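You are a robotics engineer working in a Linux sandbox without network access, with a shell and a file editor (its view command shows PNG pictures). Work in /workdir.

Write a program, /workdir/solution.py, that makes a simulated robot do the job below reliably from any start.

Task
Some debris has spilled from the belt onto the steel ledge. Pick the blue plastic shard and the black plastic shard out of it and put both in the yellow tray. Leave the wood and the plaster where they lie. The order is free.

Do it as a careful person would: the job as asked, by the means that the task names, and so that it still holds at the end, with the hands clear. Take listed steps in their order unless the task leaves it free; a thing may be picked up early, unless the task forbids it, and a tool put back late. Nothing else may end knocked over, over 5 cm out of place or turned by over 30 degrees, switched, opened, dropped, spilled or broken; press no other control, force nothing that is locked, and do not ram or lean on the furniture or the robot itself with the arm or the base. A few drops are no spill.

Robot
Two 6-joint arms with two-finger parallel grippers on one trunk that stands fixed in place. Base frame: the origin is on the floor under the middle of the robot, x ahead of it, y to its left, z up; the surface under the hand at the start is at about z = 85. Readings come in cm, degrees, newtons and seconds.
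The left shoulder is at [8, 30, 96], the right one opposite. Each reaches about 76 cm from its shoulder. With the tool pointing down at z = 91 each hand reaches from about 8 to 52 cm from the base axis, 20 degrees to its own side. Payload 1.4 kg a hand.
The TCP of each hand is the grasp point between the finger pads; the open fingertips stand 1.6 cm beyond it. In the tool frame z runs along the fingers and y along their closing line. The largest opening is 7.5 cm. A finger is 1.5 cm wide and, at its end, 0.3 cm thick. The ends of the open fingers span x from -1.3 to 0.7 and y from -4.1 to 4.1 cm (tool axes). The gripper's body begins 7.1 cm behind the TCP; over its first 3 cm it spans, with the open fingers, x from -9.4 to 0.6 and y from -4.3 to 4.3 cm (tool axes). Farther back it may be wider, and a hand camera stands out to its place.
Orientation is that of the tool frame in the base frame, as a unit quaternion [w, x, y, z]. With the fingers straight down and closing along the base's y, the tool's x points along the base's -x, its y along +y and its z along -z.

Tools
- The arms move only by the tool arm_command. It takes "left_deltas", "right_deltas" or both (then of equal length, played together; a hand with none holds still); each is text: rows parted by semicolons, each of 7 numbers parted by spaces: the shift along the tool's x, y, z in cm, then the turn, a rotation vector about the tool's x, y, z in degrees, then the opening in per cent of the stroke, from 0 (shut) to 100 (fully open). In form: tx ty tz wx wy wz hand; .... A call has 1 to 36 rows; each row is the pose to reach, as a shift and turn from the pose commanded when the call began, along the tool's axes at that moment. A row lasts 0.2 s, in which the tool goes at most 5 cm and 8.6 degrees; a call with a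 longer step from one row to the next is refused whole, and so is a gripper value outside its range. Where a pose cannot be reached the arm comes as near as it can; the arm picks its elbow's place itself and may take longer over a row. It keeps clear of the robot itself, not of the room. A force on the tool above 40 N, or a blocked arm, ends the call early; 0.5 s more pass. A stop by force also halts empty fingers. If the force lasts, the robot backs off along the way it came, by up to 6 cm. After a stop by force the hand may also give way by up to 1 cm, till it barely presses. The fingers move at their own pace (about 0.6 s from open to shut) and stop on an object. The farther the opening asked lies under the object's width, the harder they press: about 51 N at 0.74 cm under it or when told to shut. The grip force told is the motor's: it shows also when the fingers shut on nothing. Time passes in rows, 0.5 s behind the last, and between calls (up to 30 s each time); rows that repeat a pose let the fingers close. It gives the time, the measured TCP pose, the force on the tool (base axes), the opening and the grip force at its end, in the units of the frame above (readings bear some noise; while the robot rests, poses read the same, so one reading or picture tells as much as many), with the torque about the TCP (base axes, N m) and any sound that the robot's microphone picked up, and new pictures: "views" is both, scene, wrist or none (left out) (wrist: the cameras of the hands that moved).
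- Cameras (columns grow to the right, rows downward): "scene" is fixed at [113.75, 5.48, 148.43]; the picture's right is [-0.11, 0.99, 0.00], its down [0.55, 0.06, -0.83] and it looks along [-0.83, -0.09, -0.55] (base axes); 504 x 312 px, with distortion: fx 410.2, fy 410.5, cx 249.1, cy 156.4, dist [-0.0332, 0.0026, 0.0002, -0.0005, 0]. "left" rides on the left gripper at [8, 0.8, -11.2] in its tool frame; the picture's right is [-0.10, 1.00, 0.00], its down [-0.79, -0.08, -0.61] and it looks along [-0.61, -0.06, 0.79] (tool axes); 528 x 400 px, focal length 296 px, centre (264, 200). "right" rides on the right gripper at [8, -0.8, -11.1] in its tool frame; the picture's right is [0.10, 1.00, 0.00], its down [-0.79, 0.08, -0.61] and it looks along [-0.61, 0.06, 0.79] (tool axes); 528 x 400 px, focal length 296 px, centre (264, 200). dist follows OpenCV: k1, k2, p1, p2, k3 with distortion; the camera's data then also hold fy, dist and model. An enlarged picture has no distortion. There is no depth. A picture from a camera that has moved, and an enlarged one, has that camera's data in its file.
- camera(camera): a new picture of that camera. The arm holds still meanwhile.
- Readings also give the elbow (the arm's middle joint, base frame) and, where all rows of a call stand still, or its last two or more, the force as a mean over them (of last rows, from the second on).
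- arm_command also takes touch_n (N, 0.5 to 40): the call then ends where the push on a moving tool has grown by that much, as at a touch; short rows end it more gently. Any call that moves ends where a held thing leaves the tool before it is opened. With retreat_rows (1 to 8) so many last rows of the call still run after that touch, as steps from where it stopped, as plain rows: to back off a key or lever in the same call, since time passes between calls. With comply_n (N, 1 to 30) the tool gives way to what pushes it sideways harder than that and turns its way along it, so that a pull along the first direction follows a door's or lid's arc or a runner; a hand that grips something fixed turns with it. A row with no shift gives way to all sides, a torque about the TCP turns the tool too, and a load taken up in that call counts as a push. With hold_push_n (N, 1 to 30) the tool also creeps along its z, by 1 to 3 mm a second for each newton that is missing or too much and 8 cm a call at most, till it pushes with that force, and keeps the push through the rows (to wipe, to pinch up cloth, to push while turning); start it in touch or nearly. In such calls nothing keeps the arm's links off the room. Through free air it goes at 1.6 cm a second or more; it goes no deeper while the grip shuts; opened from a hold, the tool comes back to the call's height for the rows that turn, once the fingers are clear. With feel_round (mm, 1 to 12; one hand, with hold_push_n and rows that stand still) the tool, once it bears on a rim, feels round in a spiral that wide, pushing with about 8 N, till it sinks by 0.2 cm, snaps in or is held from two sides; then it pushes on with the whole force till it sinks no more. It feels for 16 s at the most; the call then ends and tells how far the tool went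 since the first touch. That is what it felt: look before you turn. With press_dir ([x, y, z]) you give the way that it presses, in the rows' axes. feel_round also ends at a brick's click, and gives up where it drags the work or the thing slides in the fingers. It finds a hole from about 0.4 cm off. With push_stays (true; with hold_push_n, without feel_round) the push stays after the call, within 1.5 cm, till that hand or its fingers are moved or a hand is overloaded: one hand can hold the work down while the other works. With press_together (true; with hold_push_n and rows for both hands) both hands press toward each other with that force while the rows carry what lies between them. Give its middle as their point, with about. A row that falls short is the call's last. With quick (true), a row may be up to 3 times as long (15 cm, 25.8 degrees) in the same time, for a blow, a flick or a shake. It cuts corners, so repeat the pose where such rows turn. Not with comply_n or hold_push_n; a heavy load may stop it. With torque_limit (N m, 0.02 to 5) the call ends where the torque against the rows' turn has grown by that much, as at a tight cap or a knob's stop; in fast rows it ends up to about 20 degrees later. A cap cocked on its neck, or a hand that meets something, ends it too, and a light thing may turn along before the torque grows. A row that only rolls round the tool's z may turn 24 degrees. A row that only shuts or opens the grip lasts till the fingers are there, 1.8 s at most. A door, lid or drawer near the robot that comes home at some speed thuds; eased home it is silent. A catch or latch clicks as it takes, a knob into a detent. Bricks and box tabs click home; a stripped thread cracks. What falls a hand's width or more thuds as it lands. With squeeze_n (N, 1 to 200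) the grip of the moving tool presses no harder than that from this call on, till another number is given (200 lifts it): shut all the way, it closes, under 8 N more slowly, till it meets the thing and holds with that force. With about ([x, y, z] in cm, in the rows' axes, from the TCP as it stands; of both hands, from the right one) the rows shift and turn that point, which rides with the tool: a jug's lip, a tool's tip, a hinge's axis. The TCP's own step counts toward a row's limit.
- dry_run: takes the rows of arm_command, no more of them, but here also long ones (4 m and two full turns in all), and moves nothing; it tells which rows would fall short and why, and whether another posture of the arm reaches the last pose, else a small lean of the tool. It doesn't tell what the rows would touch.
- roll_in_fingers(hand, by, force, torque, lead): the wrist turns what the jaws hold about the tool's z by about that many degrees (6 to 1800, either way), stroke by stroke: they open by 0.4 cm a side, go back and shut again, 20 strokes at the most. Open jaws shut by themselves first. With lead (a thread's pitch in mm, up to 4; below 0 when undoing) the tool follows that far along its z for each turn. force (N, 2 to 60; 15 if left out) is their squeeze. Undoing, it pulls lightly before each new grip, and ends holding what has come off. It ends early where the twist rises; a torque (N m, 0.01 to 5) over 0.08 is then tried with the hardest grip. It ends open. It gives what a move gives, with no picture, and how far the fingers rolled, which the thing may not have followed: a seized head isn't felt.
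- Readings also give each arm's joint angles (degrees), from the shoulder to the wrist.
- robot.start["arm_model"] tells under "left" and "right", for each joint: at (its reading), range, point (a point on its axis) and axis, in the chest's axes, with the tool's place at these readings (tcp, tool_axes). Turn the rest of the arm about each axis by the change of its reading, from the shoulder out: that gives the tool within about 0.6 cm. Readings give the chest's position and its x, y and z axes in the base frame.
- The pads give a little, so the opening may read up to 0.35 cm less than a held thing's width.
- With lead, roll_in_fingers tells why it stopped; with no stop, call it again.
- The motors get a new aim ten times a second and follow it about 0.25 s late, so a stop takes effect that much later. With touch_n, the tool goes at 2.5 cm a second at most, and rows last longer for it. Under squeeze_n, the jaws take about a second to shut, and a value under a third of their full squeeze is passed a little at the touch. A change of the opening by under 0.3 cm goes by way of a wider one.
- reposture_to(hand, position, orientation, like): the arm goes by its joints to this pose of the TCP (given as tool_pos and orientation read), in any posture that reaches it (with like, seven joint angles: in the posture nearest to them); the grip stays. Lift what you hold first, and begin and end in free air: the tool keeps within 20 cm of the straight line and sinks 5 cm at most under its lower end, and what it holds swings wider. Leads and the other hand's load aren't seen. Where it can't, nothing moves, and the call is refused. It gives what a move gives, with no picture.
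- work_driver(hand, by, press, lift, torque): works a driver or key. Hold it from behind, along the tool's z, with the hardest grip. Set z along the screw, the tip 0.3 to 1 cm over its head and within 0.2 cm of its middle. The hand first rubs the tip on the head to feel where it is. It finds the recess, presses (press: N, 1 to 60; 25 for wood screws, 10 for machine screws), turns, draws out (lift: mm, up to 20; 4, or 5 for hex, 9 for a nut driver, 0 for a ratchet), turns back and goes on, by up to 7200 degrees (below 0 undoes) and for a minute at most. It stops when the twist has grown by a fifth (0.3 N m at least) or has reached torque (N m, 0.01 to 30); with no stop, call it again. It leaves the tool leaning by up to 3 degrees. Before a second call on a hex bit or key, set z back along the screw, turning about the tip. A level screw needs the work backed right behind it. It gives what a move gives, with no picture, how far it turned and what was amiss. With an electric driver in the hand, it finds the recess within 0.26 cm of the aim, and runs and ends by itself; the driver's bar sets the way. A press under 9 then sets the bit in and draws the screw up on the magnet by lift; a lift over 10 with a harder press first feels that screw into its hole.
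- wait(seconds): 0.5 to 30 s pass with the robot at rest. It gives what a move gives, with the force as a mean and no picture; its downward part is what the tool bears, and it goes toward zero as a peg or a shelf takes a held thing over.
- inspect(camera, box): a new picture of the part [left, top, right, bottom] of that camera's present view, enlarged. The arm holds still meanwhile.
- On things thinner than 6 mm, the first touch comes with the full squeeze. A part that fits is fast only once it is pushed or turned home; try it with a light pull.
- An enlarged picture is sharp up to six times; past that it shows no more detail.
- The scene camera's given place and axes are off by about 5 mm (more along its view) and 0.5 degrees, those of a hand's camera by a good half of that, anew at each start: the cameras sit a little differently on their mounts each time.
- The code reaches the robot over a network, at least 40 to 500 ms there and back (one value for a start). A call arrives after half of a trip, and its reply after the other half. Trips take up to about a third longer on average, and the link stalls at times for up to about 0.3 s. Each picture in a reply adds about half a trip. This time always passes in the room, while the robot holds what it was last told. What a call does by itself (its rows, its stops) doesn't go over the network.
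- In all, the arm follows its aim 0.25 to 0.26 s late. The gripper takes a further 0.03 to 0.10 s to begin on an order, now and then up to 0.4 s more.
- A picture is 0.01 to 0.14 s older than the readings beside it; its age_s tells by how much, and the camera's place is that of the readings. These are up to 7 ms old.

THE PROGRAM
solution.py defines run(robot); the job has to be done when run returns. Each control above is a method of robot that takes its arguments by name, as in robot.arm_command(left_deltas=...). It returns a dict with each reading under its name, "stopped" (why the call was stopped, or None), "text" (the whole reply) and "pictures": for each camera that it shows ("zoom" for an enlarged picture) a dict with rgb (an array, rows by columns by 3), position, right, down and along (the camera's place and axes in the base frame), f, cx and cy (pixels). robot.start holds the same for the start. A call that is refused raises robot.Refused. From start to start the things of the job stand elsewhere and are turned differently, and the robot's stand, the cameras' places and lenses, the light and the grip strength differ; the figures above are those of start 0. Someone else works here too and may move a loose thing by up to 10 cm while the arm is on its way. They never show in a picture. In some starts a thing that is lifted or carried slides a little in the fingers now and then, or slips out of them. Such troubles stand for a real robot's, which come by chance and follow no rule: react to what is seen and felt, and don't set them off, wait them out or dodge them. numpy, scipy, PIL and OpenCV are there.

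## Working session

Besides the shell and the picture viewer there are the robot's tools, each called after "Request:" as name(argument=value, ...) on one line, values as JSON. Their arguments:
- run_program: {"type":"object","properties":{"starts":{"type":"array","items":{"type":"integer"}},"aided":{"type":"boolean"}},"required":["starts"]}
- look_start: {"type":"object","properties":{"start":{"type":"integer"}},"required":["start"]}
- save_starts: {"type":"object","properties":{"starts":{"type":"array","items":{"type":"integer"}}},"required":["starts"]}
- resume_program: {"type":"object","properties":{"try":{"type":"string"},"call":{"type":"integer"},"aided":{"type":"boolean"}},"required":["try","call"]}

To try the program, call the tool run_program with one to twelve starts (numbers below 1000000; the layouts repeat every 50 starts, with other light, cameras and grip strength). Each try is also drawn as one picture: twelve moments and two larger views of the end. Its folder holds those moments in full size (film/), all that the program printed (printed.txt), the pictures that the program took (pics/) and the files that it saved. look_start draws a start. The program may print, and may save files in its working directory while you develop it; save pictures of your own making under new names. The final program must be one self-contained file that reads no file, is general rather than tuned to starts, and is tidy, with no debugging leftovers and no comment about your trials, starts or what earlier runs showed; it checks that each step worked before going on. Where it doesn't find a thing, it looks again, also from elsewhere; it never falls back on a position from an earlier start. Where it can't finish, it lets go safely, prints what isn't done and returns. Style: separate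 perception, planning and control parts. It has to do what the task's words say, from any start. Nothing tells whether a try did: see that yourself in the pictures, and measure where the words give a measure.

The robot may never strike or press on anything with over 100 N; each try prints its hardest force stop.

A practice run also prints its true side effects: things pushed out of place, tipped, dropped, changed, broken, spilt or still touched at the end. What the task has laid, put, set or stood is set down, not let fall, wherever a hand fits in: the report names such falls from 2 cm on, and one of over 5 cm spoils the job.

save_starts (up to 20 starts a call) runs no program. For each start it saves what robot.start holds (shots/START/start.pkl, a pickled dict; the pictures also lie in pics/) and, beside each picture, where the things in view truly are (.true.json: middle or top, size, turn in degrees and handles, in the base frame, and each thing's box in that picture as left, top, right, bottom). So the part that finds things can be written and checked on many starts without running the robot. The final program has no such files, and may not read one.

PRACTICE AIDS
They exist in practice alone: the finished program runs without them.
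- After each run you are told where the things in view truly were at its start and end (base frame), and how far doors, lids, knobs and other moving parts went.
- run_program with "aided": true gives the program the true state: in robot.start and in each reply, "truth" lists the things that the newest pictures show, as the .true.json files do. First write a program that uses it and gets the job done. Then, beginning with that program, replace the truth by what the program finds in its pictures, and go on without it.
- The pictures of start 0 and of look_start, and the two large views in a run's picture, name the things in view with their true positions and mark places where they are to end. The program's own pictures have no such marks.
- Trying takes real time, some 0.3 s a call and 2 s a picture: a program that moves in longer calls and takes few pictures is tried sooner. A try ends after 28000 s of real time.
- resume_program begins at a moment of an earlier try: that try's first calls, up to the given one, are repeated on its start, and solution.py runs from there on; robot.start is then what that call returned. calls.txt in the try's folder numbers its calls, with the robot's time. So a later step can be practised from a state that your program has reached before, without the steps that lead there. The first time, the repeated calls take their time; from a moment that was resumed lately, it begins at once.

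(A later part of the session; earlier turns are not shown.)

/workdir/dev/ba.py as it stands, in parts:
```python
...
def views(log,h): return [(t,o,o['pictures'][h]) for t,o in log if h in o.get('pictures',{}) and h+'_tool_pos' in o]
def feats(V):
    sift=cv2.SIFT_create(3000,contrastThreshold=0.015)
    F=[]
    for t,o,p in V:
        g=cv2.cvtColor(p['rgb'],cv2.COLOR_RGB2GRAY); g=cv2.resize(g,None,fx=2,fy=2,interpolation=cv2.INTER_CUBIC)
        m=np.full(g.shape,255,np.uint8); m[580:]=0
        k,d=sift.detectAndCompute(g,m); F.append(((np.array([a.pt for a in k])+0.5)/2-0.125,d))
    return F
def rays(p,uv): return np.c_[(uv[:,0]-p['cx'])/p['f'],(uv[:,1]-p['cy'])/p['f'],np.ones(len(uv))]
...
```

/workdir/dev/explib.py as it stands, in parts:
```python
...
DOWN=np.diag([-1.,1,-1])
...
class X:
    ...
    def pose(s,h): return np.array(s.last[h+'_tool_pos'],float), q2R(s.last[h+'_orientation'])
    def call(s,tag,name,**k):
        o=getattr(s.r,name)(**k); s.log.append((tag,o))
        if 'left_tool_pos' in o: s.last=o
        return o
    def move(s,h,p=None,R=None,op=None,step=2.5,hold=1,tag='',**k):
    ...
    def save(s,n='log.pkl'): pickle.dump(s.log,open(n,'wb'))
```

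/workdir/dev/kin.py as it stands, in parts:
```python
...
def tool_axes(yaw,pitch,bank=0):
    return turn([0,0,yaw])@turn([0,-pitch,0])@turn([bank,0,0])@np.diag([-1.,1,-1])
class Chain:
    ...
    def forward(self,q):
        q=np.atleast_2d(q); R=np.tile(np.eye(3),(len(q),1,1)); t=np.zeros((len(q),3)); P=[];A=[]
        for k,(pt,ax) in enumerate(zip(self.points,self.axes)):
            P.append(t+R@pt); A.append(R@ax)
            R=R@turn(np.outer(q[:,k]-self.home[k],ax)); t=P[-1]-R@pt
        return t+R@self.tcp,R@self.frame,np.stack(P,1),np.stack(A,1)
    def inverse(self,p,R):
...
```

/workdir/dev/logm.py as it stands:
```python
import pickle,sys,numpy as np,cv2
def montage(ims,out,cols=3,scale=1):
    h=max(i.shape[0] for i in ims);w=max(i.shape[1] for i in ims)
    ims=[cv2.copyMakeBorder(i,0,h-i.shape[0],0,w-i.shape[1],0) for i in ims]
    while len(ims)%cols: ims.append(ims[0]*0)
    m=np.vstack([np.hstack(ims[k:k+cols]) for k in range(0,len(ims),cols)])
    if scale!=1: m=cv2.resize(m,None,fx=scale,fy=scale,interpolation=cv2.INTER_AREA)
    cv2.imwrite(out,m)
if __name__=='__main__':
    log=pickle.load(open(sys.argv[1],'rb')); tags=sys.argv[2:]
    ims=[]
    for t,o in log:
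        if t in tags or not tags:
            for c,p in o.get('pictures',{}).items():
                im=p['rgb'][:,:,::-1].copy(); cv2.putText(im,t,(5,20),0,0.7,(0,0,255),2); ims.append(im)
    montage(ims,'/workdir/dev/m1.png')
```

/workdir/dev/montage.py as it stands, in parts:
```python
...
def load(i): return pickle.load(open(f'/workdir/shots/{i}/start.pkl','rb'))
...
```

```bash
cd /workdir; cat dev/explib.py dev/kin.py > solution.py; cat >> solution.py <<'E'
def jmove(x,ch,h,p,R,op,tag,views='wrist'):
    p0,R0=x.cmd[h]; c=ch[h]
    q,m=c.inverse(np.array([p0,p],float),np.array([R0,R]))
    if m[1]<1.5: print('unreachable',tag,m); return
    n=int(np.abs(q[1]-q[0]).max()/4)+2
    P,RR,_,_=c.forward(np.linspace(q[0],q[1],n+1)[1:]); P[-1]=p; RR[-1]=R
    rows=np.c_[(P-p0)@R0,Rot.from_matrix(R0.T@RR).as_rotvec(degrees=True),np.full(n,op)]
    rows=np.r_[rows,rows[-1:]]
    o=x.call(tag,'arm_command',**{h+'_deltas':';'.join(' '.join('%.3f'%v for v in r) for r in rows)},views=views)
    x.cmd[h]=(np.array(p,float),R); x.open[h]=op; pm,Rm=x.pose(h)
    print(tag,h,np.round(p,1),'err',(pm-p).round(2),'rerr',Rot.from_matrix(Rm@R.T).as_rotvec(degrees=True).round(2),o['stopped'],'reach' in o['text'])
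def run(robot):
    x=X(robot); ch={h:Chain(robot.start,h) for h in('left','right')}
    for h,s in(('left',1),('right',-1)):
        p,R=x.cmd[h]; x.move(h,[p[0]-2,p[1]-2*s*(abs(p[1])>50),96],R,tag='up')
        jmove(x,ch,h,[35,40*s,104],tool_axes(0,10),0,'s0')
        jmove(x,ch,h,[35,22*s,104],tool_axes(0,10),0,'s1')
        jmove(x,ch,h,[46,30*s,102],tool_axes(0,10),0,'s2')
    o=x.call('scene','camera',camera='scene'); truth=o['truth']
    for h,s,L in(('left',1,7.9),('right',-1,4.5)):
        t=[t for _,o in x.log for t in o.get('truth',[]) if t['name']=='plastic shard' and abs(t['size'][0]-L)<.1][-1]
        c=np.array(t['centre']); best=None
        for dy in(0,15,-15,30,-30,45,-45):
          for pit in(0,10,-10,20,-20,30,40):
            for flip in(0,180):
                R=tool_axes(t['yaw']+dy+flip,pit); P=np.array([[c[0]-2,c[1],97],[c[0],c[1],96.5],[c[0],c[1],88.5]])
                q,m=ch[h].inverse(P,R)
                if m.min()>3 and best is None: best=R
        if best is None: print('no pose'); continue
        R=best; side=R[:,1]
        for k,d in enumerate([[-2,0,97],[0,0,96.5],-3*side+[0,0,96.5],3*side+[0,0,96.5],[0,0,96.5]]):
            jmove(x,ch,h,np.r_[c[:2],0]+d,R,70,'h%d'%k)
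        jmove(x,ch,h,[35,40*s,104],tool_axes(0,10),0,'s0b')
    x.save()
E
```

```text
(no output)
```

Request:
run_program(starts=[2,4,8,14], aided=true)

```text
start 2: the program ran to its end; ended at 52 s after 21 calls; force stops 0; side effects: none; picture: runs/004_start2/film.png
truly, at the start (base frame, cm): plastic shard middle [51.7, 30.7, 85.1], turned 7.0 degrees; plastic tray middle [44.9, 7.4, 88.7], turned 92.0 degrees; plastic shard middle [49.0, -21.5, 85.4], turned 156.0 degrees; chipboard chip middle [40.0, -20.8, 85.4], turned -90.0 degrees; pine stick middle [39.0, 46.0, 85.4], turned -50.0 degrees; plywood chip middle [54.0, -23.9, 85.6], turned -90.0 degrees; weathered splinter middle [72.0, -29.3, 86.5], turned -117.0 degrees; chipboard chip middle [69.8, -43.8, 86.8], turned -130.0 degrees; pine splinter middle [72.6, -40.5, 86.8], turned -103.0 degrees; pine splinter middle [53.8, 30.6, 85.5], turned 0.0 degrees; weathered splinter middle [70.7, -47.1, 89.2], turned -127.0 degrees; chipboard piece middle [74.7, -28.3, 85.6], turned -66.0 degrees; pine splinter middle [75.8, -30.5, 86.5], turned -127.0 degrees; weathered offcut middle [76.5, -39.5, 85.7], turned -154.0 degrees; pine block middle [76.7, -40.3, 88.6], turned -114.0 degrees; weathered offcut middle [73.9, -11.8, 85.7], turned -136.0 degrees
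truly, at the end (base frame, cm): plastic shard middle [51.7, 30.7, 85.1], turned 7.0 degrees; plastic tray middle [44.9, 7.4, 88.7], turned 92.0 degrees; plastic shard middle [49.0, -21.5, 85.4], turned 156.0 degrees; pine stick middle [39.0, 46.0, 85.4], turned -50.0 degrees; chipboard chip middle [40.0, -20.8, 85.4], turned -90.0 degrees; pine splinter middle [53.8, 30.6, 85.5], turned 0.0 degrees; small plasterboard piece middle [54.0, 49.0, 85.4], turned -90.0 degrees; plywood chip middle [54.0, -23.9, 85.6], turned -90.0 degrees; chipboard chip middle [69.8, -43.8, 86.8], turned -130.0 degrees; weathered splinter middle [70.7, -47.1, 89.2], turned -127.0 degrees; pine splinter middle [72.6, -40.5, 86.8], turned -103.0 degrees; weathered splinter middle [72.0, -29.3, 86.5], turned -117.0 degrees; pine splinter middle [69.9, 55.7, 85.2], turned -90.0 degrees; pine splinter middle [70.8, 25.0, 85.3], turned -34.0 degrees; pine splinter middle [72.2, -57.2, 86.7], turned -3.0 degrees; pine block middle [76.7, -40.3, 88.6], turned -114.0 degrees
up left cmd [28.04 54.17 96.  ] err [-0.06 -0.15 -0.52] rerr [-0.57  0.69 -0.11] F [0.4, -0.3, -1.6] w 7.49 stop None t 1.6
s0 left [ 35  40 104] err [-0.12  0.01 -0.56] rerr [ 0.15  0.82 -0.45] None False
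s1 left [ 35  22 104] err [ 0.16 -0.08 -0.14] rerr [-0.2   0.24 -0.36] None False
s2 left [ 46  30 102] err [-0.13 -0.07  0.28] rerr [ 0.44 -0.33  0.27] None False
up right cmd [ 37.72 -30.04  96.  ] err [-0.17  0.   -0.5 ] rerr [-0.11  1.03 -0.11] F [-0.7, 0.6, -2.1] w 7.5 stop None t 11.5
s0 right [ 35 -40 104] err [-0.01  0.08 -0.46] rerr [-0.21  1.05 -0.25] None False
s1 right [ 35 -22 104] err [ 0.15  0.17 -0.21] rerr [-0.01  0.36  0.11] None False
s2 right [ 46 -30 102] err [-0.07  0.01  0.15] rerr [-0.34 -0.33 -0.03] None False
h0 left [49.7 30.7 97. ] err [-0.23 -0.27  0.17] rerr [-0.23  0.11 -0.46] None False
h1 left [51.7 30.7 96.5] err [-0.09 -0.23  0.31] rerr [-0.33 -0.37 -0.35] None False
h2 left [52.1 27.7 96.5] err [-0.03 -0.04  0.32] rerr [-0.45 -0.38 -0.25] None False
h3 left [51.3 33.7 96.5] err [-0.   -0.04 -0.54] rerr [0.23 0.71 0.39] None False
h4 left [51.7 30.7 96.5] err [-0.03 -0.04 -0.05] rerr [-0.15  0.1  -0.1 ] None False
s0b left [ 35  40 104] err [ 0.13  0.01 -0.21] rerr [0.1  0.48 0.12] None False
h0 right [ 47.  -21.5  97. ] err [-0.01 -0.09  0.59] rerr [ 0.36 -0.52  0.16] None False
h1 right [ 49.  -21.5  96.5] err [-0.07  0.1   0.29] rerr [ 0.31 -0.28 -0.07] None False
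h2 right [ 47.8 -24.2  96.5] err [ 0.01  0.17 -0.39] rerr [-0.29  0.8   0.09] None False
h3 right [ 50.2 -18.8  96.5] err [-0.03 -0.09  0.26] rerr [ 0.32 -0.15  0.17] None False
h4 right [ 49.  -21.5  96.5] err [-0.11  0.17 -0.52] rerr [-0.25  1.02  0.08] None False
s0b right [ 35 -40 104] err [ 0.22 -0.02 -0.18] rerr [-0.45  0.13 -0.15] None False

start 4: the program ran to its end; ended at 60 s after 20 calls; force stops 0; side effects: none; picture: runs/004_start4/film.png
truly, at the start (base frame, cm): plastic shard middle [49.1, 27.1, 85.1], turned 99.0 degrees; plastic tray middle [47.0, 5.0, 88.7], turned -90.0 degrees; plastic shard middle [47.8, -20.5, 85.4], turned -120.0 degrees; chipboard chip middle [40.0, -25.8, 85.4], turned -90.0 degrees; pine splinter middle [49.1, 29.2, 85.5], turned 92.0 degrees; pine stick middle [39.0, 41.0, 85.4], turned -50.0 degrees; plywood chip middle [54.0, -28.9, 85.6], turned -90.0 degrees; small plasterboard piece middle [54.0, 44.0, 85.4], turned -90.0 degrees; weathered splinter middle [72.0, -34.3, 86.5], turned -117.0 degrees; chipboard chip middle [69.8, -48.8, 86.8], turned -130.0 degrees; chipboard piece middle [74.7, -33.3, 85.6], turned -66.0 degrees; pine splinter middle [69.9, 50.7, 85.2], turned -90.0 degrees; weathered offcut middle [73.9, -16.8, 85.7], turned -136.0 degrees; weathered offcut middle [76.5, -44.5, 85.7], turned -154.0 degrees; pine splinter middle [76.1, 47.7, 85.3], turned -95.0 degrees; plaster lump middle [76.2, 53.9, 85.6], turned -39.0 degrees
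truly, at the end (base frame, cm): plastic shard middle [49.1, 27.1, 85.1], turned 99.0 degrees; plastic tray middle [47.0, 5.0, 88.7], turned -90.0 degrees; plastic shard middle [47.8, -20.5, 85.4], turned -120.0 degrees; pine stick middle [39.0, 41.0, 85.4], turned -50.0 degrees; chipboard chip middle [40.0, -25.8, 85.4], turned -90.0 degrees; pine splinter middle [49.1, 29.2, 85.5], turned 92.0 degrees; small plasterboard piece middle [54.0, 44.0, 85.4], turned -90.0 degrees; plywood chip middle [54.0, -28.9, 85.6], turned -90.0 degrees; chipboard chip middle [69.8, -48.8, 86.8], turned -130.0 degrees; weathered splinter middle [70.7, -52.1, 89.2], turned -127.0 degrees; pine splinter middle [69.9, 50.7, 85.2], turned -90.0 degrees; weathered splinter middle [72.0, -34.3, 86.5], turned -117.0 degrees; pine block middle [76.7, -45.3, 88.6], turned -114.0 degrees; chipboard piece middle [74.7, -33.3, 85.6], turned -66.0 degrees
up left cmd [37.69 30.24 96.  ] err [-0.14  0.08 -0.52] rerr [-0.    0.92  0.12] F [-0.8, -1.0, -3.9] w 7.52 stop None t 1.7
s0 left [ 35  40 104] err [ 0.12  0.08 -0.49] rerr [-0.04  0.71  0.46] None False
s1 left [ 35  22 104] err [ 0.15 -0.06 -0.15] rerr [-0.45  0.48 -0.15] None False
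s2 left [ 46  30 102] err [-0.09  0.    0.21] rerr [ 0.09 -0.33  0.24] None False
up right cmd [ 37.61 -30.19  96.  ] err [-0.06  0.   -0.54] rerr [-0.   0.8 -0. ] F [0.1, -1.0, -1.7] w 7.49 stop None t 11.5
s0 right [ 35 -40 104] err [ 0.01 -0.05 -0.46] rerr [-0.21  1.05 -0.25] None False
s1 right [ 35 -22 104] err [ 0.16 -0.01 -0.16] rerr [0.22 0.48 0.13] None False
s2 right [ 46 -30 102] err [-0.17  0.05  0.26] rerr [-0.46 -0.44 -0.04] None False
h0 left [47.1 27.1 97. ] err [-0.02 -0.06 -0.24] rerr [-0.2   0.47 -0.4 ] None False
h1 left [49.1 27.1 96.5] err [-0.12 -0.03  0.16] rerr [-0.15 -0.17 -0.4 ] None False
unreachable h2 [ 4.76511848 -1.        ]
h3 left [46.1 26.6 96.5] err [ 0.    0.17 -0.41] rerr [-0.15  0.88 -0.24] None False
h4 left [49.1 27.1 96.5] err [-0.08 -0.01  0.22] rerr [-0.14 -0.34  0.08] None False
s0b left [ 35  40 104] err [ 0.07  0.01 -0.19] rerr [-0.13  0.6   0.22] None False
h0 right [ 45.8 -20.5  97. ] err [ 0.1  -0.2   0.19] rerr [-0.2  -0.16 -0.56] None False
h1 right [ 47.8 -20.5  96.5] err [-0.08 -0.01  0.25] rerr [-0.26 -0.33 -0.32] None False
h2 right [ 50.4 -22.   96.5] err [-0.16  0.05  0.3 ] rerr [-0.2  -0.43 -0.32] None False
h3 right [ 45.2 -19.   96.5] err [ 0.02 -0.01 -0.41] rerr [-0.08  0.67  0.18] None False
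h4 right [ 47.8 -20.5  96.5] err [-0.17  0.12  0.29] rerr [-0.05 -0.49 -0.06] None False
s0b right [ 35 -40 104] err [ 0.42 -0.05 -0.11] rerr [ 0.2  -0.33  0.36] None False

start 8: the program ran to its end; ended at 55 s after 21 calls; force stops 0; side effects: none; picture: runs/004_start8/film.png
truly, at the start (base frame, cm): plastic shard middle [46.8, 24.1, 85.1], turned -43.0 degrees; plastic tray middle [52.0, 0.0, 88.7], turned -90.0 degrees; plastic shard middle [48.8, -22.7, 85.4], turned -28.0 degrees; chipboard chip middle [45.0, -30.8, 85.4], turned -90.0 degrees; pine stick middle [44.0, 36.0, 85.4], turned -50.0 degrees; pine splinter middle [48.1, 22.5, 85.5], turned -50.0 degrees; plywood chip middle [59.0, -33.9, 85.6], turned -90.0 degrees; small plasterboard piece middle [59.0, 39.0, 85.4], turned -90.0 degrees; weathered offcut middle [78.9, -21.8, 85.7], turned -136.0 degrees; chipboard chip middle [74.8, -53.8, 86.8], turned -130.0 degrees; weathered splinter middle [75.7, -57.1, 89.2], turned -127.0 degrees
truly, at the end (base frame, cm): plastic shard middle [46.8, 24.1, 85.1], turned -43.0 degrees; plastic tray middle [52.0, 0.0, 88.7], turned -90.0 degrees; plastic shard middle [48.8, -22.7, 85.4], turned -28.0 degrees; pine stick middle [44.0, 36.0, 85.4], turned -50.0 degrees; chipboard chip middle [45.0, -30.8, 85.4], turned -90.0 degrees; pine splinter middle [48.1, 22.5, 85.5], turned -50.0 degrees; small plasterboard piece middle [59.0, 39.0, 85.4], turned -90.0 degrees; plywood chip middle [59.0, -33.9, 85.6], turned -90.0 degrees
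up left cmd [37.72 30.06 96.  ] err [ 0.07 -0.07 -0.52] rerr [ 0.11  0.8  -0.12] F [1.6, 0.8, -0.6] w 7.49 stop None t 1.5
s0 left [ 35  40 104] err [ 0.   -0.01 -0.52] rerr [0.21 0.82 0.25] None False
s1 left [ 35  22 104] err [ 0.09  0.02 -0.25] rerr [-0.33  0.36 -0.14] None False
s2 left [ 46  30 102] err [-0.06 -0.05  0.21] rerr [ 0.35 -0.44 -0.08] None False
up right cmd [ 38.11 -30.19  96.  ] err [-0.14 -0.06 -0.42] rerr [ 0.    0.8  -0.23] F [-1.5, 0.8, -2.0] w 7.51 stop None t 11.3
s0 right [ 35 -40 104] err [ 0.07  0.04 -0.61] rerr [ 0.14  0.94 -0.33] None False
s1 right [ 35 -22 104] err [ 0.2   0.16 -0.11] rerr [0.69 0.36 0.06] None False
s2 right [ 46 -30 102] err [-0.29  0.06  0.35] rerr [-0.32  0.24 -0.26] None False
h0 left [44.8 24.1 97. ] err [ 0.05  0.28 -0.36] rerr [0.29 0.53 0.41] None False
h1 left [46.8 24.1 96.5] err [-0.17  0.07  0.15] rerr [ 0.22 -0.32  0.16] None False
h2 left [44.8 21.9 96.5] err [ 0.08  0.11 -0.39] rerr [ 0.    0.62 -0.13] None False
h3 left [48.8 26.3 96.5] err [-0.07 -0.02  0.31] rerr [ 0.2  -0.44 -0.09] None False
h4 left [46.8 24.1 96.5] err [ 0.1   0.17 -0.35] rerr [ 0.    0.62 -0.13] None False
s0b left [ 35  40 104] err [ 0.23 -0.14 -0.13] rerr [-0.07  0.13 -0.47] None False
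h0 right [ 46.8 -22.7  97. ] err [-0.05 -0.2   0.33] rerr [ 0.5  -0.41  0.07] None False
h1 right [ 48.8 -22.7  96.5] err [-0.13  0.07  0.25] rerr [ 0.47 -0.53  0.04] None False
h2 right [ 47.4 -25.3  96.5] err [ 0.07  0.04 -0.41] rerr [-0.02  0.31 -0.11] None False
h3 right [ 50.2 -20.1  96.5] err [ 0.   -0.12  0.59] rerr [ 0.54 -0.66  0.16] None False
h4 right [ 48.8 -22.7  96.5] err [ 0.15  0.15 -0.46] rerr [ 0.01  0.42 -0.12] None False
s0b right [ 35 -40 104] err [ 0.3  -0.09 -0.05] rerr [-0.31 -0.1  -0.37] None False

start 14: the program ran to its end; ended at 55 s after 19 calls; force stops 0; side effects: none; picture: runs/004_start14/film.png
truly, at the start (base frame, cm): plastic shard middle [52.4, 38.9, 85.1], turned 139.0 degrees; plastic tray middle [43.0, 11.8, 88.7], turned -84.0 degrees; plastic shard middle [44.6, -10.7, 85.4], turned 116.0 degrees; chipboard chip middle [40.0, -20.8, 85.4], turned -90.0 degrees; plywood chip middle [54.0, -23.9, 85.6], turned -90.0 degrees; pine stick middle [39.0, 46.0, 85.4], turned -50.0 degrees; small plasterboard piece middle [54.0, 49.0, 85.4], turned -90.0 degrees; emergency stop middle [40.0, 86.5, 94.1], slid to 0.0 (shut 0.0, open 0.8); weathered splinter middle [72.0, -29.3, 86.5], turned -117.0 degrees; chipboard chip middle [69.8, -43.8, 86.8], turned -130.0 degrees; chipboard piece middle [74.7, -28.3, 85.6], turned -66.0 degrees; pine splinter middle [75.8, -30.5, 86.5], turned -127.0 degrees; plaster lump middle [74.6, -19.9, 85.4], turned -155.0 degrees; weathered offcut middle [76.5, -39.5, 85.7], turned -154.0 degrees; weathered offcut middle [73.9, -11.8, 85.7], turned -136.0 degrees; pine block middle [76.7, -40.3, 88.6], turned -114.0 degrees
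truly, at the end (base frame, cm): plastic shard middle [52.4, 38.9, 85.1], turned 139.0 degrees; plastic tray middle [43.0, 11.8, 88.7], turned -84.0 degrees; plastic shard middle [44.6, -10.7, 85.4], turned 116.0 degrees; pine stick middle [39.0, 46.0, 85.4], turned -50.0 degrees; pine splinter middle [51.1, 40.5, 85.5], turned 132.0 degrees; chipboard chip middle [40.0, -20.8, 85.4], turned -90.0 degrees; small plasterboard piece middle [54.0, 49.0, 85.4], turned -90.0 degrees; plywood chip middle [54.0, -23.9, 85.6], turned -90.0 degrees; chipboard chip middle [69.8, -43.8, 86.8], turned -130.0 degrees; pine splinter middle [71.2, 38.8, 85.2], turned -66.0 degrees; pine splinter middle [70.7, 32.8, 85.3], turned -48.0 degrees; weathered splinter middle [72.0, -29.3, 86.5], turned -117.0 degrees; pine splinter middle [69.9, 55.7, 85.2], turned -90.0 degrees; pine splinter middle [70.8, 25.0, 85.3], turned -34.0 degrees; pine splinter middle [72.2, -57.2, 86.7], turned -3.0 degrees; pine block middle [76.7, -40.3, 88.6], turned -114.0 degrees
truly, parts that move: emergency stop slides from 0 (shut) to 8 (open) mm: 0 at the start, 0 to 0 on the way, 0 at the end
up left cmd [24.1  57.48 96.  ] err [-0.04 -0.2  -0.58] rerr [-0.69  0.57  0.11] F [1.1, -1.7, -1.7] w 7.49 stop None t 1.4
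s0 left [ 35  40 104] err [-0.07  0.21 -0.44] rerr [-0.02  1.05  0.23] None False
s1 left [ 35  22 104] err [ 0.09 -0.06 -0.24] rerr [-0.23  0.71 -0.02] None False
s2 left [ 46  30 102] err [-0.11 -0.08  0.26] rerr [ 0.44 -0.33  0.27] None False
up right cmd [ 37.43 -30.09  96.  ] err [-0.17  0.01 -0.53] rerr [0.11 0.8  0.  ] F [-0.2, -0.4, -1.4] w 7.51 stop None t 11.7
s0 right [ 35 -40 104] err [ 0.11  0.03 -0.5 ] rerr [0.   0.71 0.  ] None False
s1 right [ 35 -22 104] err [ 0.09 -0.05 -0.12] rerr [0.43 0.48 0.38] None False
s2 right [ 46 -30 102] err [-0.18 -0.01  0.17] rerr [-0.23 -0.1  -0.02] None False
h0 left [50.4 38.9 97. ] err [-0.04  0.    0.36] rerr [ 0.32 -0.27  0.3 ] None False
h1 left [52.4 38.9 96.5] err [-0.06  0.2   0.26] rerr [ 0.43 -0.45 -0.03] None False
h2 left [50.4 36.6 96.5] err [ 0.02  0.11 -0.58] rerr [-0.38  0.71 -0.01] None False
unreachable h3 [14.69688858 -1.        ]
h4 left [52.4 38.9 96.5] err [-0.08 -0.11  0.27] rerr [ 0.18 -0.36  0.15] None False
s0b left [ 35  40 104] err [ 0.26 -0.14 -0.18] rerr [-0.31  0.02 -0.37] None False
h0 right [ 42.6 -10.7  97. ] err [ 0.15 -0.19 -0.11] rerr [ 0.05  0.1  -0.54] None False
h1 right [ 44.6 -10.7  96.5] err [-0.27  0.    0.2 ] rerr [ 0.37 -0.29 -0.03] None False
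unreachable h2 [ 4.98404646 -1.        ]
h3 right [ 42.3 -12.7  96.5] err [-0.05  0.07 -0.31] rerr [-0.17  0.46 -0.03] None False
h4 right [ 44.6 -10.7  96.5] err [-0.06 -0.21  0.27] rerr [ 0.37 -0.29  0.23] None False
s0b right [ 35 -40 104] err [ 0.23 -0.09 -0.13] rerr [-0.14  0.24  0.33] None False
```

```bash
cd /workdir; (for s in 2 8; do for h in left right; do echo $s $h; OMP_NUM_THREADS=1 python3 dev/ba.py runs/004_start$s/log.pkl $h; done; done > /tmp/a.txt &  for s in 4 14; do for h in left right; do echo $s $h; OMP_NUM_THREADS=1 python3 dev/ba.py runs/004_start$s/log.pkl $h; done; done > /tmp/b.txt; wait); cat /tmp/a.txt /tmp/b.txt | grep -v "^h[234]\|^s0b\|^s1"; python3 dev/logm.py runs/004_start14/log.pkl s0 s1 s2 h1 scene
```

```text
2 left
10 1196
start 0 [-0.  0.  0.  0.  0.  0.] 0
s0 84 [-0.27 -1.64 -0.41  0.29 -1.07  0.21] 0.2
s2 678 [-0.6  -0.59 -0.44  0.2  -0.14 -0.16] 0.17
h0 817 [-0.71 -0.58 -0.54 -0.18  0.25  0.05] 0.15
h1 883 [-0.68 -0.55 -0.52 -0.33  0.42  0.  ] 0.16
plane [-1.37048952  1.43841602] 85.57801249737942 483
2 right
10 939
start 4 [-0.35 -0.15  0.65  0.03  0.11  0.05] 0.03
s0 141 [-0.14  0.36 -0.14  0.13 -0.06 -0.07] 0.18
s2 223 [-0.28  0.03 -0.18  0.08  0.18  0.02] 0.12
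h0 633 [-0.24 -0.35 -0.42 -0.08 -0.14  0.05] 0.16
h1 643 [-0.25 -0.36 -0.24 -0.14  0.05 -0.02] 0.15
plane [-0.45544027  0.91674977] 86.32380672782445 361
8 left
10 613
start 17 [-0.74 -0.61  1.    0.67  0.18  0.1 ] 0.15
s0 25 [-0.88 -4.49  0.44  0.38  0.12 -0.09] 0.23
s2 67 [-1.56 -0.57  0.34  0.55 -0.9   0.28] 0.15
h0 468 [-0.81  0.24  0.71 -0.21  0.15 -0.08] 0.16
h1 495 [-0.89  0.2   0.61 -0.21 -0.05 -0.04] 0.15
plane [0.85862083 1.54669924] 85.23052316877285 248
8 right
10 597
start 3 [-0.03 -1.71 -0.57 -0.78  0.02 -0.09] 0.05
s0 72 [-1.48 -1.05 -0.4   0.06  1.58  1.23] 0.21
s2 104 [ 0.55 -1.9   0.32  0.06  0.72 -0.22] 0.2
h0 435 [ 2.03 -2.05  0.25  0.19 -0.4  -0.05] 0.18
h1 441 [ 2.03 -2.1   0.33 -0.13 -0.5  -0.15] 0.19
plane [-4.53529165  2.12914769] 89.14170004361877 103
4 left
9 742
start 28 [-0.71 -0.52  0.75  0.13 -0.02  0.  ] 0.19
s0 168 [-0.75 -0.88  0.27  0.17  0.11 -0.06] 0.18
s2 173 [-0.93 -0.73  0.27  0.09 -0.02 -0.04] 0.14
h0 499 [-0.44 -0.55  0.57 -0.31 -0.14  0.04] 0.15
h1 469 [-0.28 -0.32  0.7  -0.26 -0.12  0.03] 0.15
plane [-0.51305982 -0.1746357 ] 84.93450016420753 253
4 right
10 912
start 2 [ 0.08 -2.59 -1.34  0.05 -0.08  0.06] 0.01
s0 138 [-0.16 -1.51 -0.2   0.66  0.16  0.3 ] 0.18
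s2 216 [ 0.51 -0.81 -0.14  0.05 -0.01 -0.01] 0.18
h0 620 [ 0.97 -0.18 -0.53 -0.11 -0.18 -0.04] 0.18
h1 662 [ 0.94 -0.2  -0.21 -0.28 -0.01 -0.09] 0.16
plane [-0.9652344  -1.16653799] 84.25185070686888 267
14 left
9 814
start 0 [-0.  0.  0.  0.  0.  0.] 0
s0 31 [-0.11  0.59 -0.65 -0.08 -0.14 -0.27] 0.22
s2 72 [ 0.65 -0.25 -0.48  0.51  0.01  0.51] 0.17
h0 687 [ 0.53 -0.05 -0.5  -0.12 -0.06 -0.04] 0.14
h1 700 [ 0.51 -0.06 -0.29 -0.18  0.18 -0.05] 0.13
plane [ 0.48040513 -3.2565898 ] 85.39845591726744 298
14 right
9 99
start 4 [ 0.14  5.89  3.34 -0.91  0.07 -0.01] 0.03
s0 21 [ 0.35 -1.23 -0.95  0.12 -0.03  0.14] 0.12
s2 13 [ 0.61 -1.46 -0.88 -2.32  0.34  0.02] 0.27
h0 64 [ 0.35 -0.51 -0.73  0.12 -0.08  0.02] 0.59
h1 62 [ 0.94  0.67  0.58 -0.03  0.11 -0.18] 0.28
plane [ 28.49297748 -17.96370967] 71.21646656211198 7
```

View /workdir/dev/m1.png

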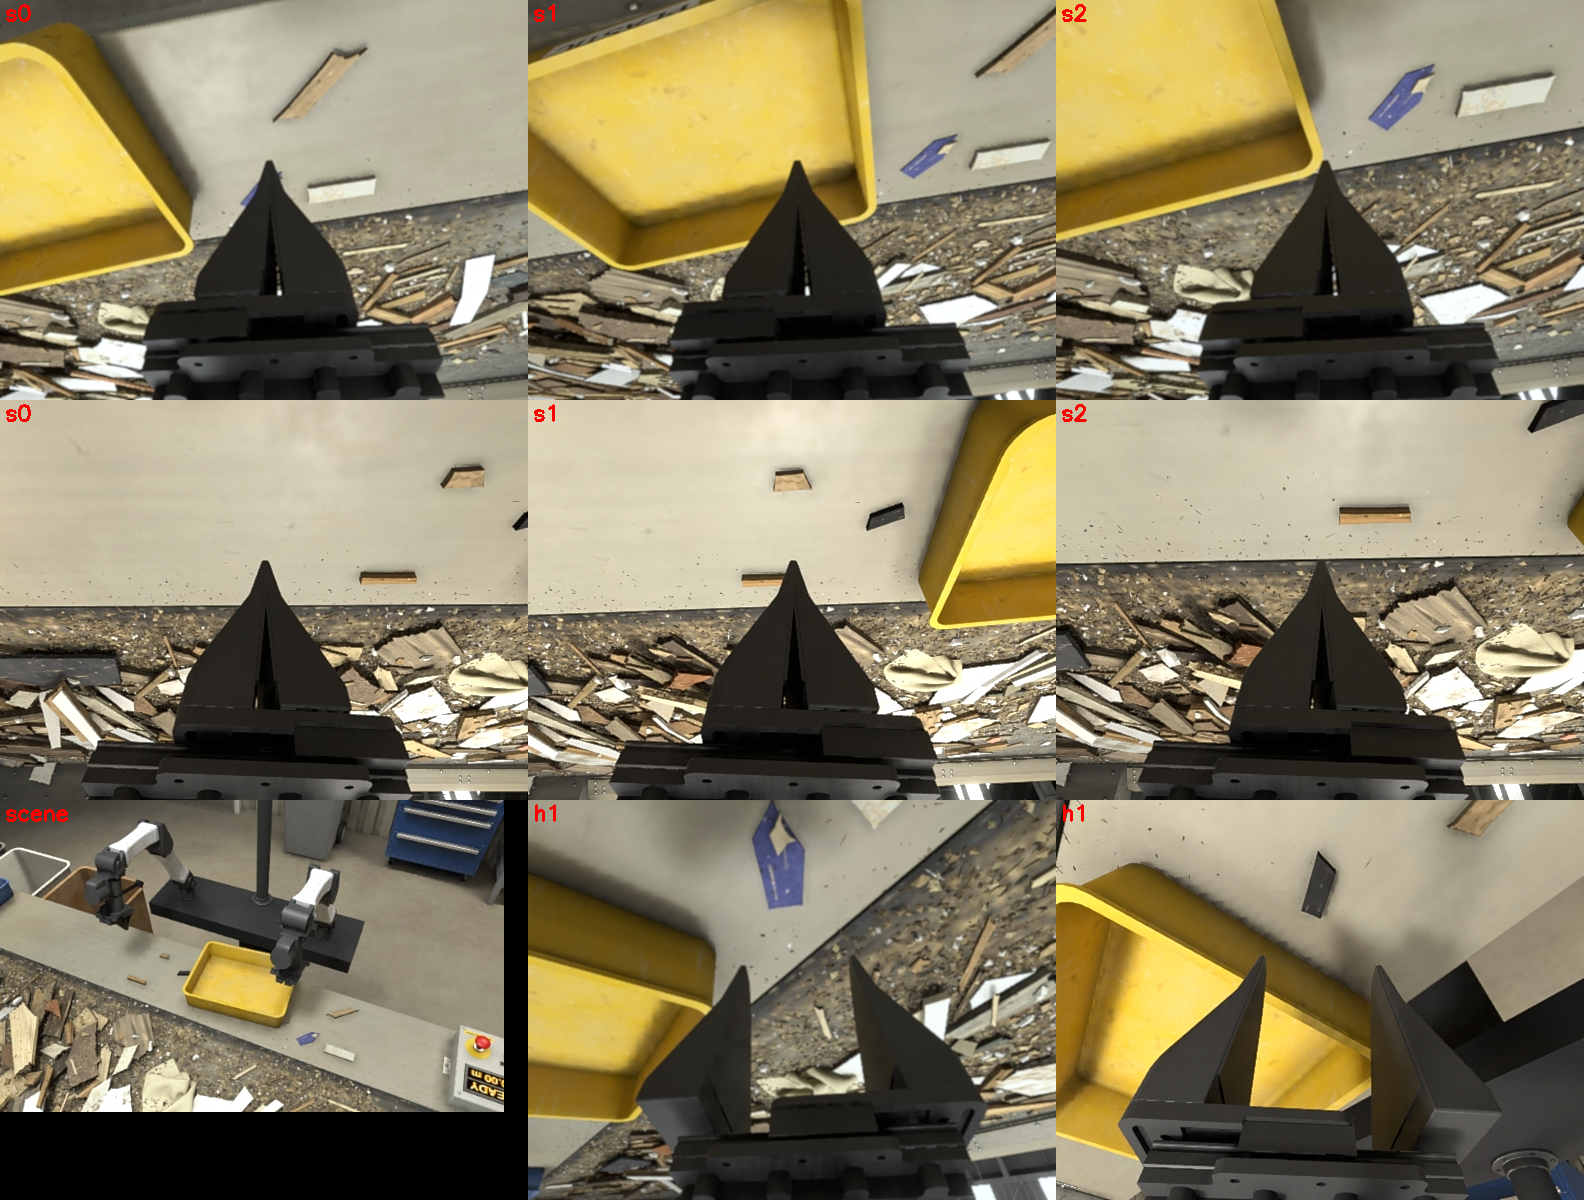

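```bash
cd /workdir; cat > dev/rect.py <<'E'
import pickle,sys,numpy as np,cv2
sys.path.insert(0,'/workdir/dev')
from logm import montage
def Rc(p): return np.array([p['right'],p['down'],p['along']]).T
def rect(p,x0,x1,y0,y1,res,z=85.3):
    X,Y=np.meshgrid(np.arange(x0,x1,res),np.arange(y0,y1,res),indexing='ij')
    c=(np.dstack([X,Y,X*0+z])-p['position'])@Rc(p); c[...,2]=np.maximum(c[...,2],1e-3)
    return cv2.remap(p['rgb'],(c[...,0]/c[...,2]*p['f']+p['cx']-.5).astype('f4'),(c[...,1]/c[...,2]*p['f']+p['cy']-.5).astype('f4'),cv2.INTER_LINEAR)[:,:,::-1].copy()
if __name__=='__main__':
    log=pickle.load(open(sys.argv[1],'rb')); ims=[]
    T={(t['name'],t['size'][0]):t for _,o in log for t in o.get('truth',[]) if 'size' in t and t['centre'][0]<66}
    for t,o in log:
        if t in sys.argv[2:]:
            for c,p in o['pictures'].items():
                y0=0 if c=='left' else -55 if c=='right' else 0
                im=rect(p,28,68,y0,y0+55,.11)
                for th in T.values():
                    b=cv2.boxPoints(((th['centre'][0],th['centre'][1]),tuple(th['size'][:2]),th['yaw']))
                    cv2.polylines(im,[np.int32(np.c_[(b[:,1]-y0)/.11,(b[:,0]-28)/.11])],True,(0,0,255),1)
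                cv2.putText(im,t+c,(5,20),0,0.7,(0,0,255),2); ims.append(im)
    montage(ims,'/workdir/dev/m1.png')
E
python3 dev/rect.py runs/004_start14/log.pkl s0 s1 s2 h1 scene
```

```text
(no output)
```

View /workdir/dev/m1.png

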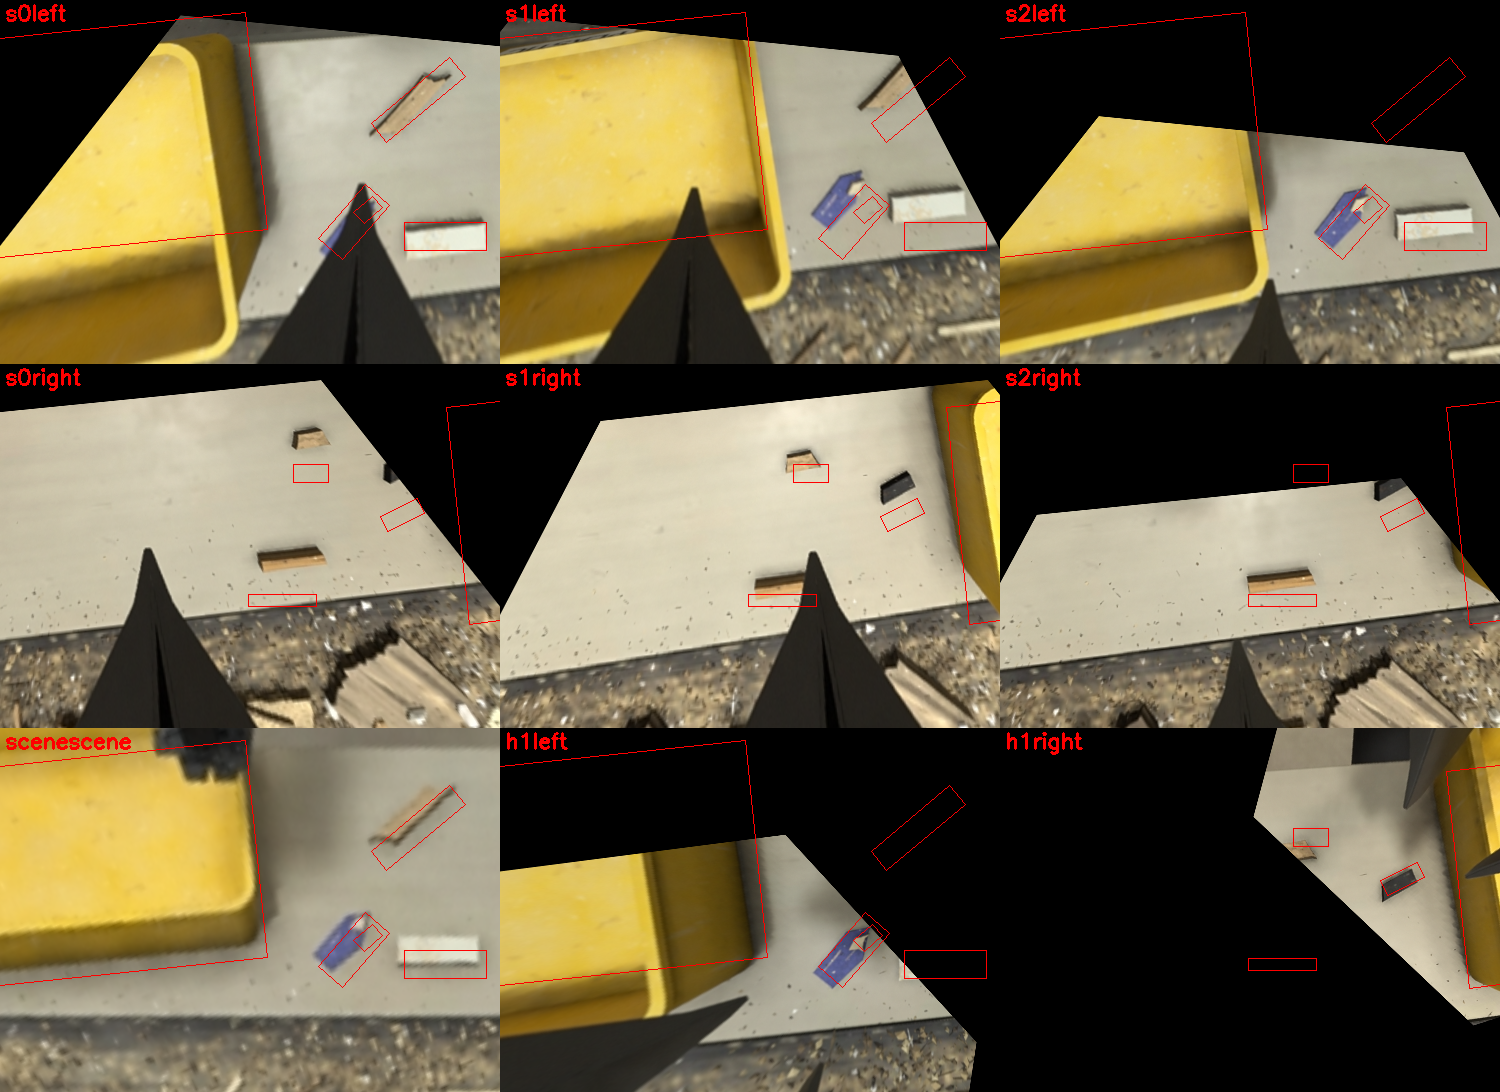

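```bash
cd /workdir; cat > dev/a3.py <<'E'
import sys; sys.path.insert(0,'dev')
from ba import *
def rel(a,b):
    F=feats([a,b]); ms=[m for m,n in cv2.BFMatcher().knnMatch(F[0][1],F[1][1],k=2) if m.distance<.7*n.distance]
    A=F[0][0][[m.queryIdx for m in ms]];B=F[1][0][[m.trainIdx for m in ms]]
    pa,pb=a[2],b[2]; d=rays(pa,A)@Rc(pa).T; P=pa['position']+d*((85.3-pa['position'][2])/d[:,2])[:,None]
    ok=(d[:,2]<-.2)&(np.linalg.norm(A-B,axis=1)>.7); P=P[ok];B=B[ok]
    K=np.array([[pb['f'],0,pb['cx']],[0,pb['f'],pb['cy']],[0,0,1]])
    if len(P)<8: return 'few'
    s,r,t,inl=cv2.solvePnPRansac(P,B,K,None,reprojectionError=1.2)
    if not s: return 'fail'
    R=cv2.Rodrigues(r)[0].T; C=-R@t[:,0]; dR=R@Rc(pb).T; h='left' if pa['position'][1]>0 else 'right'; T=np.array(b[1][h+'_tool_pos'])
    return len(inl),Rot.from_matrix(dR).as_rotvec(degrees=True).round(2),'tcp',(C+dR@(T-pb['position'])-T).round(2)
for s in(2,4,8,14):
    log=pickle.load(open(f'runs/004_start{s}/log.pkl','rb'))
    for h in('left','right'):
        V={v[0]:v for v in views(log,h)}
        for a,b in(('s0','s0b'),('s0','s1'),('h1','h4'),('h1','h3')):
            if a in V and b in V: print(s,h,a,b,*rel(V[a],V[b]))
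E
python3 dev/a3.py
```

```text
2 left s0 s0b 27 [ 7.59 87.37 -0.19] tcp [39.88 -3.63  4.75]
2 left s0 s1 f a i l
2 left h1 h4 41 [-3.88 94.21  0.23] tcp [26.78  1.3   2.58]
2 left h1 h3 26 [-5.08 94.26  0.14] tcp [26.45  1.48  3.24]
2 right s0 s0b 16 [-6.68 84.98 -0.02] tcp [45.81  3.53 12.81]
2 right s0 s1 f a i l
2 right h1 h4 19 [31.2  88.17  0.3 ] tcp [ 30.17 -10.6    8.8 ]
2 right h1 h3 15 [32.98 95.67 -0.1 ] tcp [ 33.41 -11.75   6.11]
4 left s0 s0b 23 [ 7.61 97.2   0.07] tcp [60.04 -4.77 15.7 ]
4 left s0 s1 f a i l
4 left h1 h4 13 [-71.99  -4.65   0.38] tcp [-1.42 20.02  4.95]
4 left h1 h3 8 [-72.12  -7.99  -0.44] tcp [-1.17 11.32 -6.69]
4 right s0 s0b 24 [-9.1  93.77  0.02] tcp [47.73  4.65  7.34]
4 right s0 s1 f a i l
4 right h1 h4 13 [-87.43  41.95   0.01] tcp [ 9.73 20.18 -3.15]
4 right h1 h3 5 [-83.51  33.55  -0.39] tcp [ 7.12 15.3  -4.55]
8 left s0 s0b 16 [  9.6  111.28  -0.03] tcp [66.99 -5.79  8.52]
8 left s0 s1 f a i l
8 left h1 h4 11 [70.79 63.16  0.31] tcp [ 21.1  -23.56   7.34]
8 left h1 h3 8 [67.24 67.09 -0.33] tcp [ 22.27 -22.77   5.74]
8 right s0 s0b 17 [-6.37 95.31  0.01] tcp [47.41  3.07  5.82]
8 right s0 s1 f a i l
8 right h1 h4 21 [40.35 92.59  0.1 ] tcp [ 29.45 -12.68   5.13]
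8 right h1 h3 19 [38.1  88.75 -0.26] tcp [ 28.54 -12.62   4.66]
14 left s0 s0b 17 [10.1  96.55  0.01] tcp [47.21 -5.25  4.72]
14 left s0 s1 f a i l
14 left h1 h4 21 [82.74 83.17 -0.16] tcp [ 30.04 -30.16   2.75]
14 right s0 s0b 24 [-7.79 93.7   0.1 ] tcp [45.89  3.8   5.78]
14 right s0 s1 f a i l
14 right h1 h4 10 [-51.87 -47.24   0.58] tcp [-7.6   8.32 -6.55]
14 right h1 h3 f a i l
```

```bash
cd /workdir; cat > dev/a3.py <<'E'
import sys; sys.path.insert(0,'dev')
from ba import *
from rect import rect
def rfeat(p,x0,y0,res=.07):
    im=rect(p,x0,x0+60,y0,y0+90,res); g=cv2.cvtColor(im,cv2.COLOR_BGR2GRAY)
    q=dict(p); m=np.full(p['rgb'].shape,255,np.uint8); m[290:]=0
    dark=cv2.morphologyEx((p['rgb'].max(2)<75).astype('u1'),cv2.MORPH_OPEN,np.ones((7,7))); dark[:140]=0; m[cv2.dilate(dark,np.ones((11,11)))>0]=0
    q['rgb']=m; M=cv2.erode(rect(q,x0,x0+60,y0,y0+90,res)[...,0],np.ones((9,9)))
    k,d=cv2.SIFT_create(4000,contrastThreshold=0.012).detectAndCompute(g,(M>250).astype('u1'))
    pt=np.array([a.pt for a in k])-.25; return np.c_[x0+pt[:,1]*res,y0+pt[:,0]*res,pt[:,0]*0+85.3],d
def rel(a,b,h):
    pa,pb=a[2],b[2]; y0=pa['position'][1]-45
    (A,da),(B,db)=rfeat(pa,25,y0),rfeat(pb,25,y0)
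    ms=[m for m,n in cv2.BFMatcher().knnMatch(da,db,k=2) if m.distance<.8*n.distance]
    A=A[[m.queryIdx for m in ms]];B=B[[m.trainIdx for m in ms]]
    ok=np.linalg.norm(A-B,axis=1)<8;A=A[ok];B=B[ok]
    if len(A)<10: return ['few']
    H,inl=cv2.findHomography(A[:,:2],B[:,:2],cv2.RANSAC,.25); A=A[inl[:,0]>0];B=B[inl[:,0]>0]
    T=np.array(b[1][h+'_tool_pos']); d=B-pb['position']; d/=np.linalg.norm(d,axis=1)[:,None]
    def res(x):
        dR=Rot.from_rotvec(x[:3],degrees=True).as_matrix(); C=T+x[3:]+dR@(pb['position']-T); e=A-C; e/=np.linalg.norm(e,axis=1)[:,None]
        return np.r_[((e-d@dR.T)*300).ravel(),x[3:]*.3]
    r=least_squares(res,np.zeros(6),loss='soft_l1',f_scale=.3)
    return len(A),r.x[:3].round(2),'tcp',r.x[3:].round(2)
if __name__=='__main__':
  for s in(2,4,8,14):
    log=pickle.load(open(f'runs/004_start{s}/log.pkl','rb'))
    for h in('left','right'):
        V={v[0]:v for v in views(log,h)}
        for a,b in(('s0','s0b'),('s0','s1'),('h1','h4'),('h1','h3')):
            if a in V and b in V: print(s,h,a,b,*rel(V[a],V[b],h))
E
python3 dev/a3.py
```

```text
2 left s0 s0b 407 [ 0.05  0.1  -0.19] tcp [ 0.03 -0.1  -0.  ]
2 left s0 s1 55 [0.05 1.07 1.19] tcp [ 1.62  0.3  -1.56]
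2 left h1 h4 547 [-0.06 -0.01  0.18] tcp [-0.03  0.2   0.01]
2 left h1 h3 321 [-0.1   0.18  0.06] tcp [-0.3   0.04  0.33]
2 right s0 s0b 313 [ 0.04 -0.    0.02] tcp [ 0.02 -0.01  0.01]
2 right s0 s1 51 [-0.33  0.14 -0.85] tcp [-0.2   0.85  1.16]
2 right h1 h4 327 [-0.15  0.08  0.13] tcp [-0.04  0.09 -0.04]
2 right h1 h3 251 [-0.05 -0.02 -0.23] tcp [-0.02 -0.07  0.05]
4 left s0 s0b 410 [ 0.   -0.05 -0.04] tcp [ 0.04 -0.02  0.06]
4 left s0 s1 110 [-0.09 -0.39  0.82] tcp [ 0.16  0.06 -0.72]
4 left h1 h4 576 [-0.04 -0.04  0.03] tcp [-0. -0.  0.]
4 left h1 h3 289 [-0.2  -0.09  0.18] tcp [0.06 0.18 0.14]
4 right s0 s0b 257 [ 0.08 -0.03  0.1 ] tcp [ 0.02  0.01 -0.  ]
4 right s0 s1 21 [ 0.43 -0.69 -1.09] tcp [-0.05 -0.26 -1.68]
4 right h1 h4 363 [ 0.06  0.01 -0.02] tcp [ 0.02  0.01 -0.01]
4 right h1 h3 143 [ 0.24  0.76 -0.22] tcp [ 0.14 -0.25  0.36]
8 left s0 s0b 368 [-0.04  0.02 -0.1 ] tcp [-0.03 -0.05 -0.01]
8 left s0 s1 50 [-0.41 -0.94  0.28] tcp [-1.43  0.7  -2.79]
8 left h1 h4 287 [0.02 0.16 0.06] tcp [ 0.08  0.06 -0.03]
8 left h1 h3 280 [ 0.27  0.34 -0.33] tcp [ 0.29 -0.32  0.35]
8 right s0 s0b 355 [-0.03  0.11  0.02] tcp [ 0.06 -0.07  0.03]
8 right s0 s1 20 [ 2.45  0.04 -1.88] tcp [0.81 0.55 0.89]
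8 right h1 h4 229 [-0.01 -0.    0.09] tcp [-0.09  0.18 -0.08]
8 right h1 h3 188 [ 0.01 -0.19 -0.36] tcp [-0.07 -0.16 -0.55]
14 left s0 s0b 349 [-0.13 -0.16 -0.22] tcp [ 0.04 -0.11  0.02]
14 left s0 s1 64 [-0.01 -1.03  0.38] tcp [ 0.78 -0.34  2.67]
14 left h1 h4 592 [-0.02  0.   -0.23] tcp [ 0.06 -0.21  0.08]
14 right s0 s0b 679 [0.03 0.   0.09] tcp [ 0.02  0.03 -0.03]
14 right s0 s1 159 [ 1.49  0.29 -1.16] tcp [-1.65 -0.26 -0.87]
14 right h1 h4 49 [-0.03  0.09 -0.17] tcp [ 0.2  -0.16  0.06]
14 right h1 h3 29 [-0.11 -0.81 -0.26] tcp [ 0.12 -0.32  0.34]
```

```bash
cd /workdir; cat dev/explib.py dev/kin.py > solution.py; cat >> solution.py <<'E'
def jmove(x,ch,h,p,R,op,tag,views='none'):
    p0,R0=x.cmd[h]; c=ch[h]
    q,m=c.inverse(np.array([p0,p],float),np.array([R0,R]))
    if m[1]<1.5: print('unreachable',tag,m); return
    n=int(np.abs(q[1]-q[0]).max()/4)+2
    P,RR,_,_=c.forward(np.linspace(q[0],q[1],n+1)[1:]); P[-1]=p; RR[-1]=R
    rows=np.c_[(P-p0)@R0,Rot.from_matrix(R0.T@RR).as_rotvec(degrees=True),np.full(n,op)]
    rows=np.r_[rows,rows[-1:]]
    o=x.call(tag,'arm_command',**{h+'_deltas':';'.join(' '.join('%.3f'%v for v in r) for r in rows)},views=views)
    x.cmd[h]=(np.array(p,float),R); x.open[h]=op
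def run(robot):
    x=X(robot); ch={h:Chain(robot.start,h) for h in('left','right')}
    for h,s in(('left',1),('right',-1)):
        p,R=x.cmd[h]; jmove(x,ch,h,[p[0]-4,p[1],98],R,0,'up')
    jmove(x,ch,'left',[36,12,98],DOWN,0,'l')
    jmove(x,ch,'right',[38,-16,99],tool_axes(90,45),100,'side',views='wrist')
    p=x.last['pictures']['right']
    def zoom(tag,off,half):
        c=np.array([p['right'],p['down'],p['along']])@(x.pose('left')[0]+off-p['position']); u,v=c[:2]/c[2]*p['f']+[p['cx'],p['cy']]
        x.call(tag,'inspect',camera='right',box=[int(u-half*1.32),int(max(0,v-half)),int(u+half*1.32),int(max(0,v-half)+2*half)])
    zoom('z1',[2,0,6],100); zoom('z2',[0,0,0],40)
    jmove(x,ch,'left',[36,12,98],tool_axes(90,0),60,'l')
    zoom('z3',[0,0,6],100); zoom('z4',[0,0,0],40)
    x.call('own','inspect',camera='left',box=[190,120,336,230])
    x.save()
E
```

```text
(no output)
```

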